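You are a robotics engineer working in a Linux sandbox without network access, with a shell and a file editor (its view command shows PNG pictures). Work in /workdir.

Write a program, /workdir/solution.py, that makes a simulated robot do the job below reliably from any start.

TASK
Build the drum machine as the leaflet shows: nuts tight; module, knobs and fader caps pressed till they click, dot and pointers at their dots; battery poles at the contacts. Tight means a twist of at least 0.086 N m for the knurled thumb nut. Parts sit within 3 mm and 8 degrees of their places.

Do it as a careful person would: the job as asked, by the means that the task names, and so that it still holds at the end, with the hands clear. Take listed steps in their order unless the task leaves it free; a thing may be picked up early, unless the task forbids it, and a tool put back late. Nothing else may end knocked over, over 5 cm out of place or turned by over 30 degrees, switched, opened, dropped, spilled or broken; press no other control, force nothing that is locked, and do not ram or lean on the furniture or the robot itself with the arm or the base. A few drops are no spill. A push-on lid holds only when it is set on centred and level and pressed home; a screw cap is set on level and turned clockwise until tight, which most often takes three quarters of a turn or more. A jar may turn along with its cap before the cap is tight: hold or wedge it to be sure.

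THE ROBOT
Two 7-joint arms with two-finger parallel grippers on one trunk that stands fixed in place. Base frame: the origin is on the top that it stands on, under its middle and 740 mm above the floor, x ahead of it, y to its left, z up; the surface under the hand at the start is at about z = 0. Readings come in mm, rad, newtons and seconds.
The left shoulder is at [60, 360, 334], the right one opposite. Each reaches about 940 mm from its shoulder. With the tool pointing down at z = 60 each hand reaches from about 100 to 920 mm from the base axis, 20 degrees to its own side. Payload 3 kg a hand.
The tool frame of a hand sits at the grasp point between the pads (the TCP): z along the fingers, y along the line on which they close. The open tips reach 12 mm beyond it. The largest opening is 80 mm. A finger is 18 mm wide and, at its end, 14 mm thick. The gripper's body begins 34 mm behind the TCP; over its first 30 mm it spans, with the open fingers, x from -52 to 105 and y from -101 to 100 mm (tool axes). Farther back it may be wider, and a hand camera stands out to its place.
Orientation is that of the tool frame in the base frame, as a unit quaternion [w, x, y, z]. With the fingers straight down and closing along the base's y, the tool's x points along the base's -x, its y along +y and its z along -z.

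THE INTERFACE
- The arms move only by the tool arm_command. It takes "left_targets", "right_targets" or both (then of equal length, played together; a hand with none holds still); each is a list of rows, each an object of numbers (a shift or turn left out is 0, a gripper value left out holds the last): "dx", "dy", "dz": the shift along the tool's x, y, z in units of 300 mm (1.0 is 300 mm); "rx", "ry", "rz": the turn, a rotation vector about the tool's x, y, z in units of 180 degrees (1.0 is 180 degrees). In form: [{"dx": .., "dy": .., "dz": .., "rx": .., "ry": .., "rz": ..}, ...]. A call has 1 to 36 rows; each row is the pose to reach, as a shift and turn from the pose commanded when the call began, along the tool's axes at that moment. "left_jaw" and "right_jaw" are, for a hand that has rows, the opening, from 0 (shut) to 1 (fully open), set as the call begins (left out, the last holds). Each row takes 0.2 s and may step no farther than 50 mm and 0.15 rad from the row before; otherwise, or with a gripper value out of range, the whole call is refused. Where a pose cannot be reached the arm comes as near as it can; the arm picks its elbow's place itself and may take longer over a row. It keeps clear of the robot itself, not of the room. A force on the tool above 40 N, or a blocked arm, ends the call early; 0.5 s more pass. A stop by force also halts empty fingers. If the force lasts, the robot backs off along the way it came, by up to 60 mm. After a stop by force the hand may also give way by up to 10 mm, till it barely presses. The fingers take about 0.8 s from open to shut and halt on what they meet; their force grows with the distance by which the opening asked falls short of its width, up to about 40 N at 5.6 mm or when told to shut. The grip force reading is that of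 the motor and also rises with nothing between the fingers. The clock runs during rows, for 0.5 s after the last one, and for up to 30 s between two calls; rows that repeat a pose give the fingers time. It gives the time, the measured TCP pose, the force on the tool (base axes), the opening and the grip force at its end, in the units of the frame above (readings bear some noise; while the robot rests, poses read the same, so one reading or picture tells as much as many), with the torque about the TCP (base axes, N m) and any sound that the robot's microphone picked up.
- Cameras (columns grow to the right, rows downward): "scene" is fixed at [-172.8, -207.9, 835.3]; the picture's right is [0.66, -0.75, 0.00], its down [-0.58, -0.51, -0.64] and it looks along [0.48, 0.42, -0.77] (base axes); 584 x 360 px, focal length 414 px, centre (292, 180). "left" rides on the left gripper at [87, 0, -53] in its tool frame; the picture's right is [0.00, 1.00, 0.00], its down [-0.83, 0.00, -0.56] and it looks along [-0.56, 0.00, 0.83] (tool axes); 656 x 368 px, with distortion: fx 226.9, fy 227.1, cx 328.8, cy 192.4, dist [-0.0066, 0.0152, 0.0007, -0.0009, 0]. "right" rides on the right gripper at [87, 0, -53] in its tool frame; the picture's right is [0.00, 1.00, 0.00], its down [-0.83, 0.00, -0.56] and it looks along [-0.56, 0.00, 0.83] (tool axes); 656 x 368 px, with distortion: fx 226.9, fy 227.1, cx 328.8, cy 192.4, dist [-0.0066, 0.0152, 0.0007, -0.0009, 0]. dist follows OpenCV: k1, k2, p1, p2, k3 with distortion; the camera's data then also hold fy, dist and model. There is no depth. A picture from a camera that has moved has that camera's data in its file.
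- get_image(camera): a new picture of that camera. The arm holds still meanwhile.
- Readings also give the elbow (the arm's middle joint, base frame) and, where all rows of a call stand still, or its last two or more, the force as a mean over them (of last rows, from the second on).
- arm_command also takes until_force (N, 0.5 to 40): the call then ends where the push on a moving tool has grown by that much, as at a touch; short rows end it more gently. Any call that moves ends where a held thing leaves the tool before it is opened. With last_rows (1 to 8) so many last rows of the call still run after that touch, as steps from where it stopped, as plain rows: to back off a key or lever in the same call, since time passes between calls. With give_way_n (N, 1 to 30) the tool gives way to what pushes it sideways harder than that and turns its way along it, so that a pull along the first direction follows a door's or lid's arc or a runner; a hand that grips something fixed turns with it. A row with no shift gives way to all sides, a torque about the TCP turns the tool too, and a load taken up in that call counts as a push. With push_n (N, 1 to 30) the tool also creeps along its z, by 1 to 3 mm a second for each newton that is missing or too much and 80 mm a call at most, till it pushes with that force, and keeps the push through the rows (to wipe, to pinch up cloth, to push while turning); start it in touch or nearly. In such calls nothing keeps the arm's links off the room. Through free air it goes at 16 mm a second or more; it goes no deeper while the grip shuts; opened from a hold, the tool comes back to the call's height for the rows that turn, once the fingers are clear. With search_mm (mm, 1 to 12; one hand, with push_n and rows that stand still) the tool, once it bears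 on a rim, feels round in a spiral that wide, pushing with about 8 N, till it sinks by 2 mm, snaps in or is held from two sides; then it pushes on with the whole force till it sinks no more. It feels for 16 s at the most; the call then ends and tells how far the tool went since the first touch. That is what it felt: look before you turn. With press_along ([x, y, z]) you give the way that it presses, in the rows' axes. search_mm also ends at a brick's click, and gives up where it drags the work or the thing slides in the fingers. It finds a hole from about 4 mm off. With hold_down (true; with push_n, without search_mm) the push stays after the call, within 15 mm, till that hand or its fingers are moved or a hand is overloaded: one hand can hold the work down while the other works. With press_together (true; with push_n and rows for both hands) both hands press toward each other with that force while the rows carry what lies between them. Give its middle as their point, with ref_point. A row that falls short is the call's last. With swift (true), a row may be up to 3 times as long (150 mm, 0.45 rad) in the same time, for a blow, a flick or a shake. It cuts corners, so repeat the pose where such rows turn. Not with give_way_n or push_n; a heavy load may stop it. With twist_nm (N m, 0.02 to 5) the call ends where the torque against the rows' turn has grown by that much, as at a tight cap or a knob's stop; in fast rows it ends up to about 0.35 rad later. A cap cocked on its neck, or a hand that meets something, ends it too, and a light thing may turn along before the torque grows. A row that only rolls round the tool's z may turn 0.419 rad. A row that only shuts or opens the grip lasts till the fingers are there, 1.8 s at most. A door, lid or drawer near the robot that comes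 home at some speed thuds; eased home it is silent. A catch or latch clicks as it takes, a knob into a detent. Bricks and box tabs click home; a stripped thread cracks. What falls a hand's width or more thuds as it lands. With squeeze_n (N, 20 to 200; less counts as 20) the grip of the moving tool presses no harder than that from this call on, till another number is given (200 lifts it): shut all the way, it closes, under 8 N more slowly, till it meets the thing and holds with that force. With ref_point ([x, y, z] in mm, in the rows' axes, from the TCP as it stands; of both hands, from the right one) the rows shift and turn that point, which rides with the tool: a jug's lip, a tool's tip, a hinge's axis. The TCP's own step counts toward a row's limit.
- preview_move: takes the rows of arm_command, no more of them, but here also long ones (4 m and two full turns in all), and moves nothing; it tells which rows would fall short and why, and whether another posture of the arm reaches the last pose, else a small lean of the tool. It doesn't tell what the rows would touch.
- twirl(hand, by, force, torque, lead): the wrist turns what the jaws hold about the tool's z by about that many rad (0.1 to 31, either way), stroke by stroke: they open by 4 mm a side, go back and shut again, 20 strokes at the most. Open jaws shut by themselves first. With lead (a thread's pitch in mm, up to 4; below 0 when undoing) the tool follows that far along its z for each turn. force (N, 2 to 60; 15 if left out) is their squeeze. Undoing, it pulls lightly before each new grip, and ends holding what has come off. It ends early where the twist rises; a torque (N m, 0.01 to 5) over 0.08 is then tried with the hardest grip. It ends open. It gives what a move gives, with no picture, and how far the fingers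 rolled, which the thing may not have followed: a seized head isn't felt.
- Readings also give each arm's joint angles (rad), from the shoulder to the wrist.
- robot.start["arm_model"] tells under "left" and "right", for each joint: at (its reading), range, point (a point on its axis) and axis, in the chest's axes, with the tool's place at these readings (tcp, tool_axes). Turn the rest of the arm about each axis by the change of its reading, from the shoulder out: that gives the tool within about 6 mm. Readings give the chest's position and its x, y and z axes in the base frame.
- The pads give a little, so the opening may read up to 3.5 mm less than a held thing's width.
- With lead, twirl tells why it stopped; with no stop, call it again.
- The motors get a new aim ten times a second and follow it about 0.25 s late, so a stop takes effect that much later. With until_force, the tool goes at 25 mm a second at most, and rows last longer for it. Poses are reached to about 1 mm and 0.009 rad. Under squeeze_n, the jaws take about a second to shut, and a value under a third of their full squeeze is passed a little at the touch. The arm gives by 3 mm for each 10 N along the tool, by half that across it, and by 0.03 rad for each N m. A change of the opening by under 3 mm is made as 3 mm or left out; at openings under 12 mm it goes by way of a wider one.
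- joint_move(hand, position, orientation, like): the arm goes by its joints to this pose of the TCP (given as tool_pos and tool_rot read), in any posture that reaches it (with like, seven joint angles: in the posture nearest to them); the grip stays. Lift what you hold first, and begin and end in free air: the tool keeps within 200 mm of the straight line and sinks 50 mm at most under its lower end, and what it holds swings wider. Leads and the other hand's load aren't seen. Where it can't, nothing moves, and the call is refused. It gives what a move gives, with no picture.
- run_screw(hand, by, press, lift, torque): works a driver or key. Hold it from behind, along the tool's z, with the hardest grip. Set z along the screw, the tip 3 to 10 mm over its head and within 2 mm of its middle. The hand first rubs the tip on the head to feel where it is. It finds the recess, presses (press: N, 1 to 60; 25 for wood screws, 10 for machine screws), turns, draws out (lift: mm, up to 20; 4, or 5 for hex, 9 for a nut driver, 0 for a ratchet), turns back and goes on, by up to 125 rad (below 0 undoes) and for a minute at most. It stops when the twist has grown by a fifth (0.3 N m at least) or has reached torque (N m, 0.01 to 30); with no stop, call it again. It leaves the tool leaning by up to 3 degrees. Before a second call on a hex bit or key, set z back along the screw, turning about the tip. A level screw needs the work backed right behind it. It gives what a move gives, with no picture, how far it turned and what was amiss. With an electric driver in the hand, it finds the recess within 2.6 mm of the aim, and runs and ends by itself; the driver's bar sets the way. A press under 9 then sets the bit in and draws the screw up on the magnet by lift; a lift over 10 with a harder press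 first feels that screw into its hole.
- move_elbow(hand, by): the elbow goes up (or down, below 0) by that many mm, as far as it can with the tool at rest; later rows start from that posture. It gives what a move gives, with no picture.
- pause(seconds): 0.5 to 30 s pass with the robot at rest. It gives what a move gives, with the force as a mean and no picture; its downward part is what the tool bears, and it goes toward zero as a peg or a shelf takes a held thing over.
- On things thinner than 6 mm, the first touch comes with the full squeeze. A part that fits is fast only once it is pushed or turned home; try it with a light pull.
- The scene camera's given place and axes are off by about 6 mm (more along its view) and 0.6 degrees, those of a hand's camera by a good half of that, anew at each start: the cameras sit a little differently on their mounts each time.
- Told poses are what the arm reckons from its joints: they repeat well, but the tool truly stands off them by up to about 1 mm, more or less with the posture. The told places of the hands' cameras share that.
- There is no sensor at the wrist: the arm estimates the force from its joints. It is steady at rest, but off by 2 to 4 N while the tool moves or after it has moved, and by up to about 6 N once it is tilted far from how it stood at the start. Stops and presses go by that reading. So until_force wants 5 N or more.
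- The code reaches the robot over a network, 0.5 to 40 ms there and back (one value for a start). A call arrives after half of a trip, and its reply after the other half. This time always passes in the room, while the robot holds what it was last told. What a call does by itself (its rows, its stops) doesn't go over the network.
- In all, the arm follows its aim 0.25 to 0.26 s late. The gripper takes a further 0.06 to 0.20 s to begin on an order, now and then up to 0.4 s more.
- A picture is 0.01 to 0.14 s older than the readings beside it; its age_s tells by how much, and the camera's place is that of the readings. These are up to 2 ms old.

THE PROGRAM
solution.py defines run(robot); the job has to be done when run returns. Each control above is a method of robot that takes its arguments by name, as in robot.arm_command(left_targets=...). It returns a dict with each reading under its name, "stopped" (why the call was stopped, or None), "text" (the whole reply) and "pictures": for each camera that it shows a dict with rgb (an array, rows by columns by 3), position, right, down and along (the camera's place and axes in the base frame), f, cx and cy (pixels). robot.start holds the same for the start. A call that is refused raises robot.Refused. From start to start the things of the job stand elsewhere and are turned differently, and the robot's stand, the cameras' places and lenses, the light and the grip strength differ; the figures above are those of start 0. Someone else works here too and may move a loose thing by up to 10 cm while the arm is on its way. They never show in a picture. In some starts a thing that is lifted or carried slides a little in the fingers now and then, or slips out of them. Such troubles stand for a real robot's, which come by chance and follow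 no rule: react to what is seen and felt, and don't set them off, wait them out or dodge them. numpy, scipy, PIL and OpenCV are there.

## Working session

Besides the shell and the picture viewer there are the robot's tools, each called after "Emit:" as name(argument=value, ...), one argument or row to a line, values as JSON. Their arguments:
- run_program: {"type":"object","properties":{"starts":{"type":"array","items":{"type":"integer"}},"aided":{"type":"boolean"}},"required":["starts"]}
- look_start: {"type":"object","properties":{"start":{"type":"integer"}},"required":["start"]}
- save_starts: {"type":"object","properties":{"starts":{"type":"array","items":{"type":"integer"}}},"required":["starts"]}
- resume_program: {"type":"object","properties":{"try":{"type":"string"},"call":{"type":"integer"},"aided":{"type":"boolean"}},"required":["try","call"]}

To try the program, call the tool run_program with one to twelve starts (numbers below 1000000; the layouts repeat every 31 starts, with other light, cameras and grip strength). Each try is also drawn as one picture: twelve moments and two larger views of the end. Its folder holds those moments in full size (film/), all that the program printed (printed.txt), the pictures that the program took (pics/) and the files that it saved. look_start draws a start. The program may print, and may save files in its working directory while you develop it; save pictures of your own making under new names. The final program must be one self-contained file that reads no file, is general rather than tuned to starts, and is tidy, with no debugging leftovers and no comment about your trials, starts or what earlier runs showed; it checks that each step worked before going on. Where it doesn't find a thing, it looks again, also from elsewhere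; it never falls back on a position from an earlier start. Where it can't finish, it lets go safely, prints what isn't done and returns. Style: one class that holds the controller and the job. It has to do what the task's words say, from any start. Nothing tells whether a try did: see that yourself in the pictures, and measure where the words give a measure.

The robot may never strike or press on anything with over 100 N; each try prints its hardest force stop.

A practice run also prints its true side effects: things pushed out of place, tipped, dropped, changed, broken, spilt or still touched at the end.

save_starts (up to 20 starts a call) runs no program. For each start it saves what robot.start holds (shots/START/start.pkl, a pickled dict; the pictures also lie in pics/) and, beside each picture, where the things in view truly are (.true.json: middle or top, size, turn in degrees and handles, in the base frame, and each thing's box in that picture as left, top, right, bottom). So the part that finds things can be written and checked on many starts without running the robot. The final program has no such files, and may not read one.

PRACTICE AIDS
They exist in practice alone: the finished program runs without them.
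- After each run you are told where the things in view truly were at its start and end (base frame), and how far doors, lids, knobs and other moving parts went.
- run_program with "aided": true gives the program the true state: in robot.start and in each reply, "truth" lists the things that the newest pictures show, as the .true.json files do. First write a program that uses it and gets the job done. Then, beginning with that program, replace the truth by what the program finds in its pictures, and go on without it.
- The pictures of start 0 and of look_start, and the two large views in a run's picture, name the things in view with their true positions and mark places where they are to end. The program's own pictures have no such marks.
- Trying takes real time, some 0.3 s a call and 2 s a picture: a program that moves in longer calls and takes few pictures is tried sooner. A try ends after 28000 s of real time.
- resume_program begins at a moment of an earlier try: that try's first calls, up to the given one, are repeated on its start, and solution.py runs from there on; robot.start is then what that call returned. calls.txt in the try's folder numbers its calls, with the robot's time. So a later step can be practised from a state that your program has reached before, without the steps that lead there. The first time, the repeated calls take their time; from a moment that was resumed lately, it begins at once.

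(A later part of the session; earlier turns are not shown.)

```bash
cd /workdir && cat src/65_handle.py src/68_stray.py
```

```text
    # ------------------------------------------------------------------ handling

    def _close_by(self, hand, pose):
        """Whether a hand is about straight over a pose."""
        change = self._between(self.aim[hand], self._raised(pose, self.aim[hand][2, 3] - pose[2, 3]))
        return np.linalg.norm(change[:3]) < 20 and np.linalg.norm(change[3:]) < 12

    def _hover(self, pick):
        """Brings a hand over a part and measures it; tells whether it can be taken as planned."""
        part = pick.part
        view = self._view_from(pick)
        self._update(view)
        if not any(part is other for other in self.loose):
            return False
        if not self._measure(view, part):
            self.barred.append(pick)
            return False
        return bool(self._close_by(pick.hand, part.pose @ pick.grip)
                    and self._pick(pick.hand, part, pick.grip, pick.opening, slack=SLACK))

    def _grasp(self, pick):
        """Shuts a hand on the part under it, and finds how that sits in the fingers."""
        hand, part = pick.hand, pick.part
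        grip = part.pose @ pick.grip
        sight = part.pose[:3, 3] - self._apply(self.aim[hand], CAMERA)
        self._line(hand, self._raised(grip, self.aim[hand][2, 3] - grip[2, 3] - 8), grip,
                   opening=pick.opening, until_force=12)
        part.measured = False
        self._expect_at(hand, grip)
        width = self._jaws(hand, 0, squeeze_n=200)
        if not 7 < width < pick.opening - 2.5:
            raise self.Trouble(f"the fingers did not shut on the {part.kind}")
        part.astray |= part.kind == "pad" and width > self._span("pad", pick.grip) + 1.5
        if not part.astray:
            part.pose = self._centred(hand, part.kind, part.pose, sight)
        self._forget(part)
        self.held[hand] = SimpleNamespace(thing=part, pose=np.linalg.inv(self._tool(hand)) @ part.pose, width=width, chances=2)

    def _centred(self, hand, kind, pose, sight):
        """The pose of a part that the fingers have shut on, given the line of sight on which it was seen before.

        They hide too much of a pad for a picture to add anything.
        """
        tool = self._tool(hand)
        across = tool[:3, 1]
        middle = self._apply(pose, (*HANDLE, 0) if kind == "plate" else (0, 0, 0))
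        pose = self._shifted(pose, *(across * (across @ (tool[:3, 3] - middle))))
        ways = [(sight / np.linalg.norm(sight), np.arange(-2.5, 3, 0.5)), (across, (-0.5, 0, 0.5))]
        fit = kind != "pad" and self._locate(self._snap(hand), kind, pose, ways, 64 * (kind == "knob"))
        return fit.pose if fit and fit.share > SURE else pose

    def _pick_up(self, pick):
        hand = pick.hand
        with self._trying(hand, pick.pose):
            self._grasp(pick)
        self._line(hand, self._raised(self.aim[hand], pick.pose[2, 3] - self.aim[hand][2, 3]), rest=0)

    def _check_hold(self, view):
        """Follows a part that has slid down or turned in the fingers; tells whether the picture shows it."""
        held = self.held[view.camera]
        kind = held.thing.kind
        ways = [(np.eye(3)[2], np.arange(-9, 2.5, 0.5)), (view.tool[:3, 1], (-0.5, 0, 0.5))]
        fits = [self._locate(view, kind, view.tool @ self._pose(pitch=swing) @ held.pose, ways, 120 * (kind == "knob"))
                for swing in (range(-30, 31, 10) if kind == "plate" else [0])]
        fit = max(fits, key=lambda fit: fit.matched)
        if fit.share > SURE:
            held.pose = np.linalg.inv(view.tool) @ fit.pose
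        return fit.share > SURE

    def _let_go(self, hand, free):
        """Opens the fingers by so much and draws them straight up."""
        self.held[hand] = None
        self._jaws(hand, self.state[hand + "_width"] + free)
        self._draw_up(hand)

    def _draw_up(self, hand):
        self.aim[hand] = self._tool(hand)
        height = CARRY_HEIGHT + 22 - self.aim[hand][2, 3]
        if height > 5:
            self._line(hand, self._raised(self.aim[hand], max(height, 30)), rest=2)
            self.aim[hand] = self._tool(hand)

    def _set_down(self, hand, spots):
        """Sets what a hand holds on the table, in the handiest of some poses."""
        held = self.held[hand]
        poses = [spot @ np.linalg.inv(held.pose) for spot in spots]
        goals = [(self._dip(hand, pose, 0.0, held.width + 10, (), self._joints(hand), SLACK), pose) for pose in poses]
        for goal, pose in sorted((pair for pair in goals if pair[0]), key=lambda pair: pair[0].cost):
            self._update(self._view_from(goal))
            if self._dip(hand, pose, 0.0, held.width + 10, (), slack=SLACK):
                self._line(hand, self._raised(pose, 20), until_force=12, rest=0)
                self._expect_at(hand, self._raised(pose, 20))
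                self._line(hand, self._raised(pose, -1), step=2.5, until_force=8)
                held.thing.pose = self._tool(hand) @ held.pose
                held.thing.pose = self._standing(held.thing)
                self.loose.append(held.thing)
                return self._let_go(hand, 8.0)
        raise self.Trouble(f"there is no room to set the {held.thing.kind} down")

    def _put_aside(self, hand, lean=0.0):
        """Sets what a hand holds down at a free place: upright, or if it has fallen, with the tool at some lean."""
        held = self.held[hand]
        spots = []
        for yaw in range(0, 360, 45):
            pose = self._down(0, 0, 0, yaw, lean) if held.thing.astray else self._pose(yaw=yaw) @ np.linalg.inv(held.pose)
            lying = pose @ held.pose
            lowest = min(self._apply(lying, self._corners(*SOLIDS[held.thing.kind]))[:, 2].min(),
                         self._apply(pose, self._finger_points(held.width / 2))[:, 2].min() - 2.5,
                         (self._apply(pose, HAND_SPHERES[:, :3])[:, 2] - HAND_SPHERES[:, 3]).min() - 5)
            spots += [self._shifted(lying, *(spot[:2, 3] - lying[:2, 3]), -lowest * held.thing.astray)
                      for spot in self._spots(held.thing, self._yaw(lying), [hand])]
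        self._set_down(hand, spots)

    def _in_case(self, hand):
        """The pose of what a hand holds, in the case's frame."""
        return np.linalg.inv(self.case.pose) @ self._tool(hand) @ self.held[hand].pose

    def _insert(self, hand, step, grip):
        """Lowers the part in a hand onto its seat, feeling for the way in if it bears on a rim."""
        def sunk():
            return self.clicked and way.push or self._in_case(hand)[2, 3] < rest + 1.8

        way = HANDLING[step.kind]
        rest = way.rest + 3.0 * self._crowded(step, grip)
        pose = self._seat(step) @ grip
        over = self._shifted(pose, z=way.entry + 4 - step.seat[2])
        with self._trying(hand, self.aim[hand]):
            self._line(hand, self._shifted(pose, z=self.aim[hand][2, 3] - pose[2, 3] - 2), over, until_force=12)
            self._expect_at(hand, over)
        self._align(hand, over)
        self.clicked, self.run = False, 0.0
        self._line(hand, self._shifted(self.aim[hand], z=rest - 0.7 - way.entry - 4), step=2.5, until_force=9)
        if not sunk() and step.kind not in ("pad", "plate"):
            self._play(hand, [self.aim[hand]] * 3, push_n=8, search_mm=3)
        if not sunk():
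            self.shaken |= step.kind == "plate"
            raise self.Trouble(f"the {step.kind} does not go into its seat")

    def _point(self, hand):
        """Turns the knob in a hand on its shaft till it points at its dot."""
        for allowed in (1.2, 1.5, 2.5, 4.0):
            seen = self._check_hold(self._snap(hand))
            askew = self._yaw(self._in_case(hand))
            if abs(askew) < allowed:
                return seen or self._misgive("the knob's pointer is not to be seen")
            knob = self.aim[hand] @ self.held[hand].pose
            self._line(hand, knob @ self._pose(yaw=-askew) @ np.linalg.inv(self.held[hand].pose), rest=2)
        raise self.Trouble("the knob does not turn to its dot")

    def _press(self, hand, step):
        """Presses the part in a hand till it clicks."""
        for more in (0, 3, 6):
            if not self.clicked:
                self._play(hand, [self.aim[hand]] * 10, push_n=HANDLING[step.kind].push + more)
        if not self.clicked:
            self._misgive(f"the {step.kind} does not click")

    def _roll(self, hand, place, yaw, turn, opening=None, wait=0, **options):
        """Rolls a hand at a place by a turn that ends at a yaw, after some rows' wait for the jaws."""
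        count = int(abs(turn) / 23.5) + 1
        rows = [self._down(*place, yaw + turn * (row / count - 1)) for row in range(1, count + 1)]
        self._play(hand, [self.aim[hand]] * wait + rows, opening, **options)
        self._expect_at(hand, rows[-1])

    def _screw(self, hand, step):
        """Runs the nut in a hand down its stud in strokes of the wrist, shorter ones after a hitch, and tightens it."""
        back, on = self._stroke(hand, self._joints(hand))
        if back + on < 45:
            raise self.Trouble("the wrist has no room to turn the nut")
        if self.run:
            back, on = np.array([back, on]) * min(80 / (back + on), 1)
        end = self._yaw(self.aim[hand]) - on
        nut = self._tool(hand) @ self.held[hand].pose
        axis = (*nut[:2, 3], self._seat(step)[2, 3] + HANDLING["nut"].tips + TIP + 2)
        opening = SOLIDS["nut"][0][0] + HANDLING["nut"].free
        self.held[hand] = None
        self._jaws(hand, opening)
        self._line(hand, self._down(*axis, end + on), rest=0)
        turn = on
        while self.run < FREE_RUN:
            self.run += turn
            self._roll(hand, axis, end, -turn, 0, 2, squeeze_n=20)
            if self.state[hand + "_width"] < 10:
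                raise self.Trouble("the nut is not on its stud")
            turn = np.clip(FREE_RUN - self.run, 30, back + on) if self.run < FREE_RUN else min(back + on, 150)
            self._roll(hand, axis, end + turn, turn, opening, 1)
        for _ in range(int(1500 / turn)):
            self._call("twirl", hand=hand, by=np.radians(turn), torque=NUT_TORQUE, lead=PITCH)
            self.aim[hand] = self._tool(hand)
            if "torque asked" in self.state["text"]:
                return
            self._line(hand, self._down(*axis, end + turn), opening=opening, rest=0)
        raise self.Trouble("the nut does not get tight")

    # ------------------------------------------------------------------ parts that have fallen

    def _middle(self, part):
        """The middle of a part, or of the plate's handle."""
        _, _, foot, top, x, y, _ = SOLIDS[part.kind][part.kind == "plate"]
        return self._apply(part.pose, (x, y, (foot + top) / 2))

    def _standing(self, part):
        """The pose that a part would have if it stood upright on the table where it is."""
        pose = self._pose(*self._middle(part)[:2], 0.0, np.degrees(np.arctan2(*part.pose[1::-1, 0])))
        return pose @ self._pose(*np.negative(SOLIDS[part.kind][part.kind == "plate"][4:6]))

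    def _fitted(self):
        """The parts on the case that the plate does not cover."""
        covered = ("module", "battery") * any(step.kind == "plate" for step in self.done)
        return [self._thing(*self._sort(step), self._seat(step)) for step in self.done if step.kind not in covered]

    def _unexplained(self, view, colour, part=None):
        """The patches of a colour that no known thing, other than a given part, accounts for."""
        known = [hull for other in self.loose + self._fitted() if other.colour == colour and other is not part
                 for hull in self._hulls(other.kind, other.pose)]
        return self._blobs(self._tint(view), colour, ~self._paint(view, known, grow=2), filled=0.25)

    def _suspects(self, view, sort):
        """Where a view may show a part of some sort, on the table or on the case; the likeliest first."""
        case = self._paint(view, self._hulls("case", self.case.pose, BULK))
        matches = [self._match(view, blob, sort[0], 30.0 * self._lookup(case, blob.middle, False))
                   for blob in self._unexplained(view, sort[1])]
        parts = [self._thing(*sort, pose, cover) for cover, pose in matches if cover > 0.3]
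        return sorted((part for part in parts if self._mapped(part) < 60), key=lambda part: -part.score)[:3]

    def _find_plate(self, view):
        """The loose plate, however it lies, from its pale patch in a picture; or None."""
        fits = []
        for blob, level in product(self._blobs(self._tint(view), "cream"), (3.0, 30.0, 50.0)):
            outline = np.float32([self._backproject(view, pixel, level)[:2] for pixel in blob.hull])
            middle, sides, yaw = cv2.minAreaRect(outline)
            if 150 < min(sides) and max(sides) < 260:
                fits += [self._fit(self._part_shots(view, "plate"), self._pose(*middle, level - 3, yaw + turn), np.eye(6),
                                   (9, 6, 4, 3, 2, 2), stiffness=0.1) for turn in range(0, 360, 90)]
        best = max(fits, key=lambda fit: fit.matched, default=None)
        return self._thing("plate", "cream", best.pose, best.share) if best and best.share > 0.6 else None

    def _examine(self, part):
        """Fits a part that may lie anyhow to its outline from three sides; tells whether it is there."""
        middle = self._middle(part)
        ways = self._ring(2, 0)[:, :2].T
        outlines = []
        for view in self._circle(HANDS, self._pose(*middle[:2]), 3):
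            blobs = [blob for blob in self._unexplained(view, part.colour, part)
                     if np.linalg.norm(self._backproject(view, blob.middle, middle[2]) - middle) < 30]
            if blobs:
                largest = max(blobs, key=lambda blob: blob.area)
                pieces = [blob.hull for blob in blobs if blob is largest or part.kind == "module"]
                outlines.append((view, (np.vstack(pieces) @ ways).max(0) + 1.0))
        if len(outlines) < 2:
            return False
        inside = self._apply(np.linalg.inv(part.pose), middle)
        corners = self._corners(*SOLIDS[part.kind]) - inside
        firm = 0.1 if self._aloft(part) else 1.0

        def misses(twist, start):
            """Marks and shadows only cut into an outline, and on the table a part lies on a face."""
            points = self._apply(self._twisted(start, twist), corners)
            beyond = np.concatenate([(self._project(view, points) @ ways).max(0) - reach for view, reach in outlines])
            lift = points[:, 2].min() - np.clip(points[:, 2].min(), 0, SOLIDS[part.kind][0][2] if firm == 1 else 60)
            return np.r_[np.where(beyond > 0, np.log1p(np.abs(beyond)), beyond), np.tile([*firm * twist[3:5] / 4, lift], 3)]

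        turns = np.array([[0, 0, 0], [180, 0, 0], [90, 0, 0], [0, 90, 0]])
        starts = [self._pose(*middle, yaw) @ self._twisted(np.eye(4), np.r_[0, 0, 0, turn])
                  for turn in turns for yaw in range(0, 360, 45)]
        fit, start = min(((least_squares(misses, np.zeros(6), loss="soft_l1", args=(start,), max_nfev=30), start)
                          for start in starts), key=lambda pair: pair[0].cost)
        if np.abs(fit.fun).mean() > 1.3:
            return False
        part.pose = self._twisted(start, fit.x) @ self._pose(*-inside)
        part.astray, part.doubts = True, 0
        if not self._aloft(part):
            self._confirm([view for view, _ in outlines], part)
        return True

    def _confirm(self, views, part):
        """Takes a part to stand upright if most of some pictures show that."""
        copies = [self._thing(*self._sort(part), part.pose) for _ in views]
        upright = [copy for view, copy in zip(views, copies) if self._measure(view, copy)]
        part.astray = 2 * len(upright) < len(views)
        if not part.astray:
            part.pose, part.measured, part.doubts = upright[0].pose, True, 0

    def _look_closer(self, parts):
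        """Maps what stands round some parts that no hand can get at."""
        self._relent()
        for part in parts:
            part.doubts += 1
        for part in parts:
            views = self._circle(HANDS, self._pose(*self._middle(part)[:2]), 4)
            self._carve(views)
            if part.kind != "plate" and not part.astray:
                self._confirm(views, part)

    def _aloft(self, part):
        """Whether a part lies on the case, or on something else that is not the table."""
        points = self._outline("plate", part.pose) if part.kind == "plate" else self._middle(part)[None]
        return bool(self._distance(self.case, points * [1, 1, 0] + [0, 0, 20]).min() < 0 or points[:, 2].min() > 27)

    def _under(self, part):
        """What a hand that takes a part has to come close to."""
        return [part, self.case] if self._aloft(part) else [part]

    def _tipping(self, part, pinch):
        """The tool's lean at which a fallen part is best set down from a pinch, and what that costs.

        A part on its head is to come on its side, any other on its foot or head. It is tipped on the
        way that it went before, and never stood on its end.
        """
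        length, width = SOLIDS[part.kind][0][:2]
        upright = abs(part.pose[2, 2])
        on_head = upright > 0.9 and not self._aloft(part)
        onward = (part.pose @ pinch.grip)[:3, 1] @ part.axis * (not 0.35 < upright < 0.9)
        costs = {}
        for end in LEANS[1:]:
            rises = np.abs(self._down(0, 0, 0, 0, end) @ np.linalg.inv(pinch.grip))[2]
            costs[end] = (14 * (rises[2] if on_head else 1 - rises[2] ** 2) + 8 * rises[0] * (0 < width < length)
                          - 6 * onward * np.clip((end - pinch.lean) / 60, -1, 1) + abs(end) / 40)
        return min(costs.items(), key=lambda pair: pair[1])

    def _right(self, part):
        """Takes a fallen part off the case, or tips it over on to its next side."""
        if part.kind != "plate" and not self._examine(part):
            part.astray, part.doubts = False, part.doubts + 1
            if self._aloft(part):
                self._forget(part)
            return
        if not (part.astray or self._aloft(part)):
            return
        pinches = self._pinches(part)
        for pinch in pinches:
            pinch.end, cost = self._tipping(part, pinch)
            pinch.cost += cost
        pick = self._cheapest(self._reachable(part, pinches, 6))
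        if not pick:
            self._look_closer([part])
            raise self.Trouble(f"neither hand can get hold of the fallen {part.kind}")
        if part.astray:
            self._view_from(pick)
        elif not self._hover(pick):
            return
        self._pick_up(pick)
        turn = pick.pinch.end - pick.pinch.lean
        axis = [0, np.sign(turn), 0] if abs(turn) > 40 else part.axis @ self.aim[pick.hand][:3, :3]
        self._put_aside(pick.hand, pick.pinch.end)
        part.axis = self.aim[pick.hand][:3, :3] @ axis
```

```bash
cd /workdir && cat src/30_motion.py src/35_travel.py
```

```text
    # ------------------------------------------------------------------ moves

    def _call(self, control, **arguments):
        try:
            self.state = getattr(self.robot, control)(**arguments)
        except self.robot.Refused as refusal:
            raise self.Trouble(f"{control} was refused: {refusal}") from refusal
        self.clicked |= any(sound in self.state["text"].partition("heard:")[2] for sound in ("snap", "click"))
        for hand, held in self.held.items():
            if held and (self.state[hand + "_width"] < held.width - 5 or "left the tool" in str(self.state["stopped"])):
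                self.held[hand], self.lost = None, SimpleNamespace(thing=held.thing, hand=hand)
                self.shaken = True
                raise self.Trouble(f"the {held.thing.kind} slipped out of the fingers")
        return self.state

    def _play(self, hand, poses, opening=None, **options):
        """Takes a hand through poses in one call, and keeps track of the pose last commanded."""
        start = self.aim[hand]
        rows = []
        for pose in poses:
            twist = self._between(start, pose).reshape(2, 3) @ start[:3, :3] / [[300.0], [180.0]]
            rows.append(dict(zip(("dx", "dy", "dz", "rx", "ry", "rz"), twist.ravel().tolist())))
        options[hand + "_targets"] = rows
        if opening is not None:
            options[hand + "_jaw"] = float(np.clip(opening / FULL_OPENING, 0, 1))
        reply = self._call("arm_command", **options)
        cut = reply["stopped"] or "push_n" in options or "out of reach" in reply["text"]
        self.aim[hand] = self._tool(hand) if cut else poses[-1]
        self.berth += 4 * ("would meet" in reply["text"])
        return reply

    def _line(self, hand, *corners, step=40.0, rest=1, **options):
        """Moves a hand straight from pose to pose, by so many mm a row, and rests at the last for some rows."""
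        poses = []
        for start, end in zip((self.aim[hand], *corners), corners):
            twist = self._between(start, end)
            count = int(np.ceil(max(np.linalg.norm(twist[:3]) / step, np.linalg.norm(twist[3:]) / 7.5, 1)))
            poses += [self._twisted(start, twist * row / count) for row in range(1, count + 1)]
        return self._play(hand, poses + poses[-1:] * rest, **options)

    def _align(self, hand, pose):
        """Brings a hand level with a pose more closely than one move does, by coming in anew where it is off."""
        for _ in range(8):
            miss = self._between(self._tool(hand), pose)[:2]
            off = np.abs(miss) > 0.25
            if not off.any():
                return
            aim = self._shifted(self.aim[hand], *(0.4 * miss * off))
            self._play(hand, [self._shifted(aim, *(-3.0 * np.sign(miss) * off)), aim, aim])

    def _jaws(self, hand, opening, **options):
        self._play(hand, [self.aim[hand]], opening, **options)
        return self.state[hand + "_width"]

    def _swing(self, hand, pose, joints):
        """Goes by the joints to a pose, in the posture given; tells whether the robot took that on."""
        x, y, z, w = Rotation.from_matrix(pose[:3, :3]).as_quat().tolist()
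        try:
            reply = self._call("joint_move", hand=hand, position=pose[:3, 3].tolist(), orientation=[w, x, y, z],
                               like=(joints * self.arms[hand].signs).tolist())
        except self.Trouble:
            if self.lost:
                raise
            return False
        self.aim[hand] = self._tool(hand) if reply["stopped"] else pose
        self._expect_at(hand, pose)
        return True

    # ------------------------------------------------------------------ postures and routes

    def _reach(self, hand, poses, opening=FULL_OPENING, load=None, ignore=(), other_joints=None, near=None, slack=0.0):
        """The best posture in which a hand can go straight through some poses, or None.

        It is given for the last pose, with a cost for strain, tight room and the way from near.
        """
        if any(goal.hand == hand and (np.abs(self._between(goal.pose, poses[-1])) < [25] * 3 + [10] * 3).all()
               for goal in self.barred):
            return None
        joints = self._solve(hand, poses[0])
        joints = joints[(np.abs(joints[:, 2]) < 1.8) & (joints[:, 1] > -0.9)]
        if not len(joints):
            return None
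        joints = joints[np.argsort(self._strain(hand, joints))]
        joints = np.vstack([joints[:2], joints[2::min(1 + len(joints) // 60, 4)]])[:60]
        cost = FLIP * (np.abs(joints[:, 4]) > 1.5)
        for index, pose in enumerate(poses):
            if index:
                options = self._solve(hand, pose)
                if not len(options):
                    return None
                apart = np.abs(joints[:, None] - options).sum(2)
                joints, apart = options[apart.argmin(1)], apart.min(1)
                cost = np.where(apart < 1.3, cost + 6 * np.maximum(apart - 0.6, 0), np.inf)
            robot, room, heights = self._gaps(hand, joints, opening, load, ignore, other_joints)
            room = np.minimum(room, heights[:, :len(ARM_SPHERES)].min(1) - 2)
            cost += (self._strain(hand, joints) + 4 * np.maximum(1 - robot / (SWING_GAP + 20), 0) ** 2
                     + 3 * np.maximum(1 - room / 15, 0) ** 2 + 0.3 * np.maximum(ROBOT_GAP + 14 - robot, 0)) / len(poses)
            cost[(robot < self.berth - 2 * slack) | (room < ROOM_GAP - slack)] = np.inf
            if not np.isfinite(cost).any():
                return None
        if near is not None:
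            cost += 0.08 * np.abs(joints - near).sum(1)
        best = cost.argmin()
        return SimpleNamespace(cost=cost[best], joints=joints[best], gap=robot[best], pose=poses[-1], hand=hand)

    @staticmethod
    def _cheapest(options):
        return min((option for option in options if option), key=lambda option: option.cost, default=None)

    def _carried(self, hand):
        """The hand's opening, and points in its frame that outline what it holds."""
        held = self.held[hand]
        return self.state[hand + "_width"], held and self._outline(held.thing.kind, held.pose)

    def _outline(self, kind, pose):
        rings = [self._ring(length, width or length, x, y, z)
                 for length, width, foot, top, x, y, _ in SOLIDS[kind] for z in ((foot,) if kind == "plate" else (foot, top))]
        return self._apply(pose, np.vstack([self._along(ring, 25.0)[:, :3] for ring in rings] + rings))

    def _leg(self, hand, start, end):
        """The least gaps, to the robot and to the room, on the straight way between two postures."""
        ends = self._chain(hand, [start, end]).tool[:, :3, 3]
        count = int(max(np.abs(end - start).max() / 0.07, np.linalg.norm(ends[1] - ends[0]) / 14, 1)) + 2
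        joints = np.linspace(start, end, count)
        gaps = self._gaps(hand, joints, *self._carried(hand))
        robot, room, heights = map(np.min, gaps)
        tools = self._chain(hand, joints).tool
        astray = np.linalg.norm(tools[:, :3, 3] - np.linspace(*ends, count), axis=1).max()
        tame = astray < 150 and tools[:, 2, 3].min() > ends[:, 2].min() - 30 and tools[:, 2, 2].max() < -0.6
        tame &= robot > SWING_GAP or abs(end[4] - start[4]) < 0.9
        return SimpleNamespace(robot=robot, room=min(room, heights - 5), tame=tame, tools=tools, joints=joints, gaps=gaps[0])

    def _stopovers(self, hand, start, end, count):
        """Postures with the tool down, scattered along the way between two others."""
        random = np.random.default_rng(count)
        ends = self._chain(hand, [start, end]).tool[:, :2, 3]
        found = []
        for share in np.clip(random.uniform(-0.25, 1.25, count), 0, 1):
            scatter = random.uniform(0, count / 200)
            joints = start + share * (end - start)
            tool = self._chain(hand, joints).tool[0]
            place = tool[:2, 3] + random.uniform() * ([1 - share, share] @ ends - tool[:2, 3])
            x, y, yaw = [*place, self._yaw(tool)] + scatter * random.normal(0, [130, 130, 40])
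            height = max(tool[2, 3], 2 * CARRY_HEIGHT * random.uniform(0.6, 1.0)) + 300 * random.uniform() ** 2
            found += self._nearest(hand, self._down(x, y, min(height, 600), yaw), joints + scatter * random.normal(0, 0.4, 7))
        return found

    def _nearest(self, hand, pose, joints):
        """The posture for a pose that is most like another, in a list that is empty if there is none."""
        options = self._solve(hand, pose)
        return list(options[np.argsort(np.abs(options - joints).sum(1) + 0.3 * self._strain(hand, options))[:1]])

    def _exits(self, hand, joints):
        """Postures a little way off from one, and those by which a wrist that is turned over turns back."""
        tool = self._chain(hand, joints).tool[0]
        found = [near for x, y, z in product((-70, 0, 70), (-70, 0, 70), (0, 45))
                 for near in self._nearest(hand, self._shifted(tool, x, y, z), joints)]
        if abs(joints[4]) > 1.2:
            toward = np.arctan2(*(tool[:2, 3] - self.arms[hand].shoulder[:2])[::-1])
            middle = self.arms[hand].limits[6].mean()
            found += [(toward + turn, 0.1, 0.0, 2.5, np.sign(joints[4]) * 2.75 * share, 0.54 - 1.08 * share,
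                       last + (middle - last) * (1 - share) / 2)
                      for turn in (-1.0, -0.5, 0.0, 0.5, 1.0) for share in (0.0, 0.5, 1.0) for last in (joints[6], middle)]
        return found

    def _roomy(self, hand, postures):
        """Those of some postures that have room about them."""
        postures = np.reshape(postures, (-1, 7))
        robot, room, _ = self._gaps(hand, postures, *self._carried(hand))
        return postures[(robot > self.berth + 15) & (room > WAY_GAP)]

    def _route(self, hand, goal):
        """The quickest chain of postures to a goal whose legs are all clear, as those legs."""
        start = self._joints(hand)
        ends = [self._leg(hand, joints, joints) for joints in (start, goal)]
        nodes = np.array([start, goal])
        legs = {}
        for count, longest in ((0, np.inf), (50, np.inf), (200, 1.5), (300, 1.2)):
            if count:
                exits = self._exits(hand, start) + self._exits(hand, goal) if len(nodes) == 2 else []
                nodes = np.vstack([nodes, self._roomy(hand, exits + self._stopovers(hand, start, goal, count))])
            places = self._chain(hand, nodes).tool[:, :3, 3]
            spans = np.abs(nodes[:, None] - nodes).max(2)
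            costs = 1.0 + spans + 0.002 * np.linalg.norm(places[:, None] - places, axis=2)
            costs[(spans > longest) | (np.abs(nodes[:, None, 4] - nodes[:, 4]) > (1.6 if count else 3.5))] = np.inf
            for _ in range(1 + count):
                before = shortest_path(costs, indices=0, return_predecessors=True)[1]
                if before[1] < 0:
                    break
                chain = [1]
                while chain[0]:
                    chain.insert(0, before[chain[0]])
                pairs = list(zip(chain, chain[1:]))
                for pair in pairs:
                    leg = legs[pair] = legs.get(pair) or self._leg(hand, *nodes[list(pair)])
                    tight = [ends[node] for node in pair if node < 2]
                    if (not leg.tame or leg.room < min([WAY_GAP] + [end.room - 1.5 for end in tight])
                            or leg.robot < min([self.berth + 12] + [end.robot - 3 for end in tight])):
                        costs[pair] = np.inf
                if all(np.isfinite(costs[pair]) for pair in pairs):
                    return [legs[pair] for pair in pairs]
        raise self.Trouble(f"the {hand} hand has no clear way")

    def _travel(self, goal):
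        """Takes a hand to a goal as _reach gives it. The plate may swing down in the fingers, so it goes higher."""
        hand = goal.hand
        stops = []
        if self.held[hand] and self.held[hand].thing.kind == "plate":
            stops = [near for joints in (self._joints(hand), goal.joints)
                     for near in self._nearest(hand, self._shifted(self._chain(hand, joints).tool[0], z=45), joints)
                     if np.abs(near - joints).max() < 0.5 and len(self._roomy(hand, near))]
        with self._trying(hand, goal.pose):
            for stop in [*stops, goal.joints]:
                route = self._route(hand, stop)
                self.parked.discard(hand)
                if stop is goal.joints:
                    route[-1].tools[-1] = goal.pose
                for leg in route:
                    self._cover(hand, leg)

    @contextmanager
    def _trying(self, hand, pose):
        """Bars a hand from a pose if what it tries there does not work out."""
        try:
            yield
        except self.Trouble:
            self.barred += [] if self.lost else [SimpleNamespace(hand=hand, pose=pose)]
            raise

    def _cover(self, hand, leg):
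        """Goes along a leg: by the joints, as far at a time as the robot takes on, and close to the robot by rows."""
        def first(flags, since):
            return since + np.argmax(np.r_[flags[since:], True])

        clear, reached, last = leg.gaps > SWING_GAP, 0, len(leg.gaps) - 1
        while reached < last:
            ahead, shortest = first(~clear, reached) - 1, min(last, 3)
            while ahead - reached >= shortest and not self._swing(hand, leg.tools[ahead], leg.joints[ahead]):
                ahead = (reached + ahead) // 2
            if ahead - reached < shortest:
                ahead = min(first(clear, reached + 5), last)
                self._follow(hand, leg.tools[reached + 1:ahead + 1])
            reached = ahead

    def _follow(self, hand, poses):
        """Goes by rows along a dense trail of poses."""
        rows = [self.aim[hand]]
        for pose, after in zip(poses, poses[1:]):
            step = self._between(rows[-1], after)
            if np.linalg.norm(step[:3]) > 40 or np.linalg.norm(step[3:]) > 8:
                rows.append(pose)
        rows += list(poses[-1:])
        rows = [self._twisted(start, self._between(start, end) * share) for start, end in zip(rows, rows[1:])
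                for share in ((0.5, 1.0) if np.linalg.norm(self._between(start, end)[3:]) > 8 else (1.0,))]
        for first in range(0, len(rows), 18):
            self._play(hand, rows[first:first + 18])
            self._expect_at(hand, rows[first:first + 18][-1])

    def _expect_at(self, hand, pose):
        miss = self._between(self._tool(hand), pose)
        if self.state["stopped"] or np.linalg.norm(miss[:3]) > 6 or np.linalg.norm(miss[3:]) > 4:
            raise self.Trouble(f"the {hand} hand did not arrive: {self.state['stopped'] or 'it fell short'}")

    def _back_off(self, hand):
        """Takes a hand that is close to the robot a little way off, if it finds more room there."""
        joints = self._joints(hand)
        here = self._leg(hand, joints, joints)
        legs = [self._leg(hand, joints, near) for near in self._exits(hand, joints)
                if here.robot < SWING_GAP and np.abs(near - joints).max() < 0.7]
        legs = [leg for leg in legs if leg.room > min(WAY_GAP, here.room - 1.5)
                and leg.robot > here.robot - 3 and leg.gaps[-1] > here.robot + 10]
        if legs:
            self._follow(hand, max(legs, key=lambda leg: leg.gaps[-1]).tools[1:])

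    def _rest_posture(self, hand, point):
        """A posture up and out of the way, with the shoulder's slim side turned to a point."""
        arm = self.arms[hand]
        toward = np.arctan2(*(point[:2] - arm.shoulder[:2])[::-1])
        turn = arm.side * np.clip(arm.side * toward, -1.7, 0.3)
        outward = arm.side * 0.95 - turn
        return np.array([turn, -0.12, outward, 1.1, 0.0, 2.04 + 0.12 * np.cos(outward), 0.0])

    def _park(self, hand, point):
        if hand in self.parked and np.linalg.norm(point[:2] - self.arms[hand].shoulder[:2]) > 480:
            return
        joints = self._rest_posture(hand, point)
        if np.abs(joints - self._joints(hand)).max() > 0.15:
            if hand in self.parked:
                self._back_off(self._other(hand))
            self._travel(SimpleNamespace(hand=hand, joints=joints, pose=self._chain(hand, joints).tool[0]))
        self.parked.add(hand)

    def _look(self, hand, x, y, height=SURVEY_HEIGHT):
        """A picture from about straight above a point, or None if the camera cannot get there."""
        poses = [self._down(0, 0, 0, yaw, pitch) for yaw in range(0, 360, 30) for pitch in (30, 10)]
        poses = [self._shifted(pose, *([x, y, height] - pose[:3, :3] @ CAMERA)) for pose in poses]
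        for pitched in (poses[::2], poses[1::2]):
            goal = self._cheapest(self._reach(hand, [pose], *self._carried(hand), near=self._joints(hand))
                                  for pose in pitched)
            if goal:
                self._travel(goal)
                return self._snap(hand)
        return None
```

```bash
cd /workdir && cat src/55_plan.py src/60_watch.py
```

```text
    # ------------------------------------------------------------------ plans

    def _grip(self, kind, yaw):
        """An upright tool pose on a part, in the part's frame."""
        return self._down(*(HANDLE if kind == "plate" else (0.0, 0.0)), HANDLING[kind].tips + TIP, yaw)

    @staticmethod
    def _span(kind, grip):
        """The width of a part between the fingers."""
        length, width = SOLIDS[kind][kind == "plate"][:2]
        length = BATTERY_LENGTH if kind == "battery" else length
        return np.abs(grip[:2, 1]) @ [length, width] if width else length

    def _dip(self, hand, pose, foot, opening, ignore, near=None, slack=0.0):
        """The goal from which a hand goes straight down to a pose, where its part's foot is that high."""
        for top in (CARRY_HEIGHT, LOW_CARRY_HEIGHT):
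            poses = [self._raised(pose, share * (top - foot)) for share in (0.0, 0.5, 1.0)]
            goal = self._reach(hand, poses, opening, ignore=ignore, near=near, slack=slack,
                               other_joints=self._rest_posture(self._other(hand), pose[:3, 3]))
            if goal or np.linalg.norm(pose[:2, 3] - self.arms[hand].shoulder[:2]) > 300:
                return goal
        return None

    def _raised(self, pose, height):
        """A tool pose drawn up by some height, and back a little if the tool leans."""
        return self._shifted(pose, *(-height * pose[:2, 2]), height)

    def _pick(self, hand, part, grip, opening, ignore=(), slack=0.0):
        """The goal from which a hand can take a part in some grip, or None."""
        foot = min(part.pose[2, 3], self._outline(part.kind, part.pose)[:, 2].min())
        pick = self._dip(hand, part.pose @ grip, foot, opening, [*self._under(part), *ignore], self._joints(hand), slack)
        if pick:
            vars(pick).update(part=part, grip=grip, opening=opening)
        return pick

    def _bites(self, part):
        """Tool poses all round a part in which the fingers get a hold on it, squarely or not.

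        They come with their stance (yaw, lean, roll), the part's half width in them and a cost.
        """
        main = 2 if not SOLIDS[part.kind][0][1] else np.abs(part.pose[2, :3]).argmin()
        square = np.degrees(np.arctan2(*part.pose[1::-1, main]))
        table = np.array(list(product(square + np.arange(0, 360, 15), LEANS, (0, -10, 10, -20, 20),
                                      (0, -6, 6, -12, 12, -18, 18), (3, 0, -2.5, -5))))
        stances, along, depth = table[:, :3], table[:, 3:4], table[:, 4:]
        poses = np.tile(np.eye(4), (len(table), 1, 1))
        poses[:, :3, :3] = Rotation.from_euler("ZYX", stances, degrees=True).as_matrix() @ POINTING_DOWN[:3, :3]
        poses[:, :3, 3] = self._middle(part) + along * poses[:, :3, 0] + (depth - TIP) * poses[:, :3, 2]
        skin = np.vstack([self._along(self._ring(length, width, x, y, z), 2.5)[:, :3]
                          for length, width, foot, top, x, y, _ in SOLIDS[part.kind][part.kind == "plate":]
                          for z in np.linspace(foot, top, 2 + int((top - foot) / 3))])
        x, y, z = np.moveaxis(np.float32(self._apply(part.pose, skin) - poses[:, None, :3, 3]) @ np.float32(poses[:, :3, :3]), 2, 0)
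        between, gripped = (np.abs(x) < 10) & (z < TIP + 1), (np.abs(x) < 7.5) & (z < TIP - 2)
        halves = np.array([(side * y * between).max(1) for side in (-1, 1)])
        touching = np.min([(gripped & (side * y > half[:, None] - 1)).sum(1) for side, half in zip((-1, 1), halves)], 0)
        costs = 8 / np.sqrt(touching + 0.1) + np.ptp(halves, axis=0) / 2 + np.abs(table[:, 1:4]) @ [1 / 20, 1 / 6, 1 / 10]
        good = (touching >= 2) & (halves.min(0) > 4.5)
        return poses[good], stances[good], halves.max(0)[good], costs[good]

    def _pinches(self, part):
        """The best hold on a part in each stance that leaves the hand room.

        If these are few, the hand may come down beside the part, and sweep it in as it shuts.
        """
        centred, stances, halves, costs = self._bites(part)
        pinches = {}
        for room, aside in ((GRIP_ROOM, 0), (3.5, 0), (17, 12), (17, -12), (29, 24), (29, -24)):
            if aside and len(pinches) > 40:
                break
            poses = centred.copy()
            poses[:, :2, 3] += aside * poses[:, :2, 1]
            gaps = self._pinch_gaps(part, poses, halves, room)
            for index in np.flatnonzero((gaps > 0) & (halves + room <= FULL_OPENING / 2)):
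                stance = tuple(stances[index])
                pinch = SimpleNamespace(grip=np.linalg.inv(part.pose) @ poses[index], lean=stance[1],
                                        opening=2 * (halves[index] + room),
                                        cost=costs[index] + np.sqrt(abs(room - GRIP_ROOM)) + max(4 - gaps[index] / 3, 0))
                pinches[stance] = self._cheapest([pinch, pinches.get(stance)])
        return list(pinches.values())

    def _pinch_gaps(self, part, poses, halves, room):
        """For tool poses on a part of some half widths, by how much the open hand has more room than it needs."""
        def placed(points, spreads=np.zeros(1)):
            spread = points[:, :3] + spreads[:, None, None] * np.sign(points[:, 1:2]) * [0, 1, 0]
            return poses[:, None, :3, 3] + spread @ np.swapaxes(poses[:, :3, :3], 1, 2)

        fingers = np.vstack([FINGER_SPHERES, FINGER_SPHERES * [1, -1, 1, 1]])
        middles = np.concatenate([placed(HAND_SPHERES), placed(fingers, halves + room)], 1)
        radii = np.r_[HAND_SPHERES[:, 3], fingers[:, 3]]
        bases = np.vstack([self._base_spheres(hand) for hand in HANDS])
        gaps = np.minimum.reduce([self._room_gap(middles, radii, self._under(part)) - ROOM_GAP,
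                                  self._gap(middles, radii, bases) - self.berth,
                                  (middles[..., 2] - radii)[:, :len(HAND_SPHERES)].min(1) - 2 - ROOM_GAP])
        swept = placed(self._finger_points(room), halves)
        free = (gaps > 0) & (swept[..., 2].min(1) > 1.5)
        things = [other for other in self.loose if self._apart(other, part) < 80 and (other is not part or part.kind == "plate")]
        things += [self._thing("works", None, self.case.pose), *self._fitted()] * self._aloft(part)
        for thing in things:
            free[free] = self._distance(thing, swept[free]).min(1, initial=np.inf) > 1.2
        return gaps * free

    @staticmethod
    def _finger_points(room):
        """Points, in the frame of a shut tool, that fill the fingers and the room that they take to open a little."""
        return np.array([(x, side * y, z) for z, half, thick in ((TIP, 9, FINGER), (-5, 9, 15), (-22, 11, 27))
                         for x in np.linspace(-half, half, 4) for side in (-1, 1) for y in np.linspace(1.5, room + thick, 6)])

    def _reachable(self, part, pinches, count):
        """Picks for the cheapest of some pinches that an arm can reach, till there are so many."""
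        picks = []
        for pinch in sorted(pinches, key=lambda pinch: pinch.cost):
            for pick in filter(None, (self._pick(hand, part, pinch.grip, pinch.opening) for hand in HANDS)):
                pick.pinch, pick.cost = pinch, pick.cost + pinch.cost
                picks.append(pick)
            if sum(pick.cost < FLIP + pinch.cost for pick in picks) >= count:
                break
        return sorted(picks, key=lambda pick: pick.cost)[:count]

    def _crowded(self, step, grip):
        """Whether a finger in some grip would come down on a pad that sits beside a step's seat."""
        return step.kind == "pad" and abs(grip[0, 1]) > 0.5 and any(
            other.seat[1:] == step.seat[1:] and abs(other.seat[0] - step.seat[0]) < 50 for other in self.done)

    def _seatings(self, hand, step):
        """The ways in which a hand can bring a part to a step's seat: the one that it holds, or any."""
        way, held = HANDLING[step.kind], self.held[hand]
        if held:
            grips = [self._pose(yaw=turn) @ np.linalg.inv(held.pose) for turn in range(0, 360, way.turn)]
        else:
            grips = [self._grip(step.kind, yaw) for yaw in way.grips]
        seatings = []
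        for grip in grips:
            seating = self._dip(hand, self._seat(step) @ grip, step.seat[2], self._span(step.kind, grip) + way.free,
                                [self.case], *((self._joints(hand), SLACK) if held else ()))
            if seating and step.kind == "nut":
                back, on = self._stroke(hand, seating.joints, self._rest_posture(self._other(hand), seating.pose[:3, 3]))
                seating.cost += 400 / (back + on) - on / 400 if back + on >= (50 if held else 60) and on >= 25 else np.inf
                seating.cost += FLIP * (abs(seating.joints[4]) > 1.5)
            if seating and np.isfinite(seating.cost):
                vars(seating).update(grip=grip, yaw=round(self._yaw(grip)), cost=seating.cost + 6 * self._crowded(step, grip))
                seatings.append(seating)
        return seatings

    def _stroke(self, hand, joints, other_joints=None):
        """By how many degrees a hand in some posture can roll anticlockwise and clockwise."""
        rolls = np.arange(-260, 261, 5)
        sweep = joints + np.outer(np.radians(rolls), np.eye(7)[6])
        robot, room, _ = self._gaps(hand, sweep, 30.0, ignore=[self.case], other_joints=other_joints)
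        limits = self.arms[hand].limits[6]
        clear = ((robot > np.minimum(self.berth + 4, robot[rolls == 0] - 1)) & (room > 8)
                 & (np.abs(sweep[:, 6] - limits.mean()) < np.ptp(limits) / 2 - 0.55))
        stretches = ndimage.label(clear | (rolls == 0))[0]
        window = rolls[stretches == stretches[rolls == 0]]
        return -window[0], window[-1]

    def _plan(self, parts, step, seatings, ignore=()):
        """The cheapest way to take one of some parts straight to a step's seat, or None."""
        way = HANDLING[step.kind]
        plans = []
        for hand, part, yaw in product(HANDS, parts, way.grips):
            fitting = [seating for seating in seatings[hand] if (seating.yaw - yaw) % way.turn == 0]
            grip = self._grip(step.kind, yaw)
            pick = fitting and self._pick(hand, part, grip, self._span(step.kind, grip) + 2 * GRIP_ROOM, ignore)
            plans += [SimpleNamespace(pick=pick, seating=seating, spot=None,
                                      cost=pick.cost + seating.cost + 0.3 * np.abs(pick.joints - seating.joints).sum()
                                      + (hand in self.parked) - part.measured) for seating in fitting if pick]
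        return self._cheapest(plans)

    def _spots(self, part, yaw, hands):
        """Free places on the table for a part, the handiest first for some hands."""
        places = np.array(list(product(range(140, 560, 20), range(-600, 701, 20), [0.0])))
        outline = self._outline(part.kind, self._pose(yaw=yaw)) * [1, 1, 0]
        points = places[:, None] + np.vstack([outline, outline / 2, outline[:1] * 0]) + [0, 0, 3]
        radii = np.zeros(points.shape[1])
        bases = np.vstack([self._base_spheres(hand) for hand in HANDS])
        room = np.minimum(self._room_gap(points, radii, [part]), self._gap(points, radii, bases))
        cost = np.linalg.norm(places - part.pose[:3, 3], axis=1) - (6 if part.astray else 3) * np.minimum(room, 60 + 70 * part.astray)
        for hand in HANDS:
            reach = np.linalg.norm(places[:, :2] - self.arms[hand].shoulder[:2], axis=1)
            cost += 3 * np.maximum(320 - reach, (reach - 730) * (hand in hands)).clip(0)
        cost += 3 * np.maximum(220 - np.linalg.norm(places, axis=1), 0)
        cost[room < (8 if part.kind == "plate" else 28)] = np.inf
        return [self._pose(*places[index], yaw) for index in np.argsort(cost)[:30:5] if np.isfinite(cost[index])]

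    def _relay_plan(self, parts, step, seatings):
        """A way to set one of some parts down where it can be taken straight to a step's seat, or None."""
        picks = [pick for part in parts for pick in self._reachable(part, self._pinches(part), 6)]
        finisher = self._cheapest(seatings["left"] + seatings["right"]).hand
        for pick, turn in product(sorted(picks, key=lambda pick: pick.cost)[:6], (0, 30, -30, 90, -90, 180)):
            relays = []
            for spot in self._spots(pick.part, self._yaw(pick.part.pose) + turn, (pick.hand, finisher)):
                drop = self._dip(pick.hand, spot @ pick.grip, 0.0, pick.opening, [pick.part], pick.joints)
                plan = drop and self._plan([self._thing(*self._sort(step), spot)], step, seatings, [pick.part])
                if plan:
                    relays.append(SimpleNamespace(pick=pick, spot=spot, cost=pick.cost + drop.cost + plan.cost
                                                  + 0.3 * np.abs(drop.joints - pick.joints).sum()))
            if relays:
                return self._cheapest(relays)
        return None

    # ------------------------------------------------------------------ keeping track

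    def _of_sort(self, sort, things):
        return [thing for thing in things if self._sort(thing) == sort]

    def _missing(self, sort):
        """How many parts of a sort are not accounted for."""
        known = [part for part in self.loose if not part.doubts] + [held.thing for held in self.held.values() if held]
        return STOCK.get(sort, 1) - len(self._of_sort(sort, known + self.done))

    def _update(self, view):
        """Brings the small parts' places up to date with a picture: someone may have moved one."""
        def pixel(part):
            return self._project(view, part.pose[:3, 3] + [0, 0, 8])

        def plain(part):
            steep = np.linalg.norm(view.centre - part.pose[:3, 3]) < 2 * view.centre[2]
            return part.kind != "plate" and not part.astray and steep and not self._lookup(view.fingers, pixel(part), True)

        seen = list(filter(plain, self._parts_in([view])))
        for part in list(filter(plain, self.loose)):
            same = [other for other in self._of_sort(self._sort(part), seen) if self._apart(other, part) < 16]
            if same and self._apart(same[0], part) > 6:
                part.pose, part.measured = self._alike(part.kind, same[0].pose, part.pose), False
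            elif not same and self._lookup(view.table, pixel(part), False):
                self._forget(part)
        for part in seen:
            sort = self._sort(part)
            wanted = len(self._of_sort(sort, self.done)) < STOCK[sort] and self._missing(sort) >= 0
            new = all(self._distance(other, part.pose[:3, 3]) > 6 for other in self.loose)
            if wanted and new and part.score > 0.6 and self._mapped(part) < 40:
                self.loose.append(part)
                self._unmap([part])

    def _forget(self, part):
        self.loose = [other for other in self.loose if other is not part]

    def _alike(self, kind, pose, like):
        """Of the poses that are all one for a kind of part, the one turned most like another."""
        turn = SYMMETRY[kind] or 1e-3
        return pose @ self._pose(yaw=turn * np.round((self._yaw(like) - self._yaw(pose)) / turn))

    def _locate(self, view, kind, pose, ways, turn=0):
        """Fits a part to a picture: shifted along some ways by some steps, and turned within a range.

        The plate is large enough to be fitted in all six freedoms. The battery's band is as dark as
        a shadow, so it is told by its colour.
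        """
        shots = self._part_shots(view, kind)
        if kind == "plate":
            return self._fit(shots, pose, np.eye(6), (9, 6, 3, 2), stiffness=0.5)
        hints = []
        if kind == "battery":
            unbanded = self._coloured(self._tint(view), "orange") | self._coloured(view, "red") | view.table
            band = self._along(self._ring(*MARKS[kind].shape)[::-1], 0.7)
            hints = [(view, cv2.blur(unbanded.astype(np.float32), (3, 3)), lambda pose: band, view.fingers)]
        turn *= kind != "nut"
        pose = self._hunt(shots + hints, pose, ways, np.arange(-turn / 2, turn / 2 + 1, 4))
        freedoms = [(*way, 0, 0, 0) for way, _ in ways] + [(0, 0, 0, *30 * pose[:3, 2])] * bool(turn)
        fit = self._fit(shots, pose, freedoms, (2, 1.5), stiffness=0.3)
        if hints:
            fit.share = min(fit.share + 0.15, 1 - self._covers(view, unbanded, fit.pose, *MARKS[kind].shape))
        elif kind in MARKS:
            fine = self._fit(shots[1:], fit.pose, freedoms, (1.5, 1.5), stiffness=3.0)
            fit.pose, fit.share = fine.pose, min(fit.share + 0.2, fine.share)
        if kind == "knob" and fit.share > SURE:
            fit.pose = self._pointed(view, fit.pose)
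        return fit

    def _pointed(self, view, pose):
        """A knob's pose, turned to the middle line of its pointer where that is well within its top."""
        x, y = np.mgrid[-2.6:2.7:0.2, 2.0:6.6:0.25]
        points = np.dstack([x, y, np.full_like(x, MARKS["knob"].shape[4])])
        line = pose
        for _ in range(3):
            shades = self._sample(view.light, self._project(view, self._apply(line, points)))[..., 0]
            weights = np.maximum(shades - shades.mean(0), 1e-9)
            middles = np.r_[self._apply(np.linalg.inv(line), pose[:3, 3])[0], (weights * x).sum(0) / weights.sum(0)]
            slope, shift = np.polyfit(np.r_[0, y[0]], middles, 1, w=np.r_[2, np.ones(len(y[0]))])
            line = line @ self._pose(shift, yaw=-np.degrees(slope))
        return pose @ self._pose(yaw=self._yaw(np.linalg.inv(pose) @ line))

    def _covers(self, view, mask, pose, length, width, x, y, z):
        """The share of a level face of a part that a mask covers."""
        points = self._along(self._ring(0.65 * length, 0.65 * width, x, y, z), 1.0)[:, :3]
        return self._lookup(mask, self._project(view, self._apply(pose, points)), False).mean()

    def _measure(self, view, part):
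        """Finds just how a part stands on the table, and tells whether it does so the right way up."""
        ways = [(way, np.arange(-13, 14)) for way in np.eye(3)[:2]]
        plate = part.kind == "plate"
        fit = self._locate(view, part.kind, part.pose if plate else self._standing(part), ways, HANDLING[part.kind].turn)
        part.astray = fit.share < (SURE if plate else UPRIGHT)
        if not part.astray:
            part.pose, part.measured, part.doubts = fit.pose, True, 0
        elif plate:
            self._forget(part)
        return not part.astray

    def _level_pad(self, view, seat):
        """The fit of a pad on a seat; it has no share if the picture looks more like one that is cocked on its switch."""
        shots = self._part_shots(view, "pad")
        cocked = [self._fit(shots, seat @ self._pose(yaw=yaw) @ self._pose(2.6, 0, 3, pitch=9), ON_TABLE, (3, 2, 1.5), stiffness=1.0)
                  for yaw in range(0, 360, 90)]
        fit = self._fit(shots, seat, ON_TABLE, (2.5, 1.5), stiffness=1.0)
        fit.share *= fit.share > max(other.share for other in cocked) - 0.15
        return fit

    def _on_seat(self, view, step):
        """The pose of a step's part if a picture shows it on its seat or a little above it, else None."""
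        ways = [(np.eye(3)[2], np.arange(-2, 7, 0.5)), (view.tool[:3, 1], np.arange(-2, 2.5, 0.5))]
        fit = (self._level_pad(view, self._seat(step)) if step.kind == "pad"
               else self._locate(view, step.kind, self._seat(step), ways, 360 if step.kind == "knob" else 24))
        length, width, _, top, x, y, _ = SOLIDS[step.kind][0]
        coloured = self._covers(view, self._coloured(self._tint(view), step.colour), fit.pose, length, width, x, y, top)
        return fit.pose if fit.share > SURE and (step.kind == "plate" or coloured > 0.25) else None

    def _track_case(self, view, hide=()):
        """Finds just how the case stands, for the hand that took a picture over it; tells whether it is there.

        A little height and tilt are let in as well: they take up the arm's own errors in this posture.
        """
        shots = self._case_shots(view, hide)
        level = self._pose(*self.case.pose[:2, 3], 0.0, self._yaw(self.case.pose))
        rough = self._fit(shots, level, ON_TABLE, (7, 4, 2, 2))
        fine = self._fit(shots[:1], rough.pose, np.diag([1, 1, 0.75, 0.2, 0.2, 1]), (3, 2, 2), stiffness=2.0)
        if max(rough.share, fine.share - 0.25) < SURE:
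            self._find_case(view.camera)
            return False
        self.case.pose = fine.pose
        return True

    def _find_case(self, hand):
        """Looks for the case from high above, near its last place."""
        x, y = self.case.pose[:2, 3]
        for dx, dy in ((0, 0), (80, -80), (80, 80)):
            view = self._look(hand, x + dx, y + dy)
            case = view and self._find_large("case", [view])
            if case:
                self.case.pose = case.pose
                return
        raise self.Trouble("the case is not to be seen")

    def _search(self, sort, first=()):
        """Looks for a missing part of some sort: from some spots first, then all over the table."""
        hands = sorted(HANDS, key=self.parked.__contains__)
        examined = []
        for hand, *spot in [*first, *((hand, *spot) for hand in hands for spot in SURVEY_SPOTS[hand])]:
            with suppress(self.Trouble):
                self._take_over(hand, np.array(spot))
                view = self._look(hand, *spot)
                if view:
                    self._seek(view, sort, examined)
            if self._missing(sort) <= 0:
                return

    def _seek(self, view, sort, examined):
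        """Adds the parts of a sort that a picture shows; those that are in doubt are examined, once."""
        if sort[0] == "plate":
            self.loose += filter(None, [self._find_plate(view) or self._find_large("plate", [view])])
            return
        self._update(view)
        for part in self._suspects(view, sort):
            if self._missing(sort) > 0 and all(self._apart(part, other) > 25 for other in examined):
                examined.append(part)
                if self._examine(part):
                    self.loose.append(part)
```

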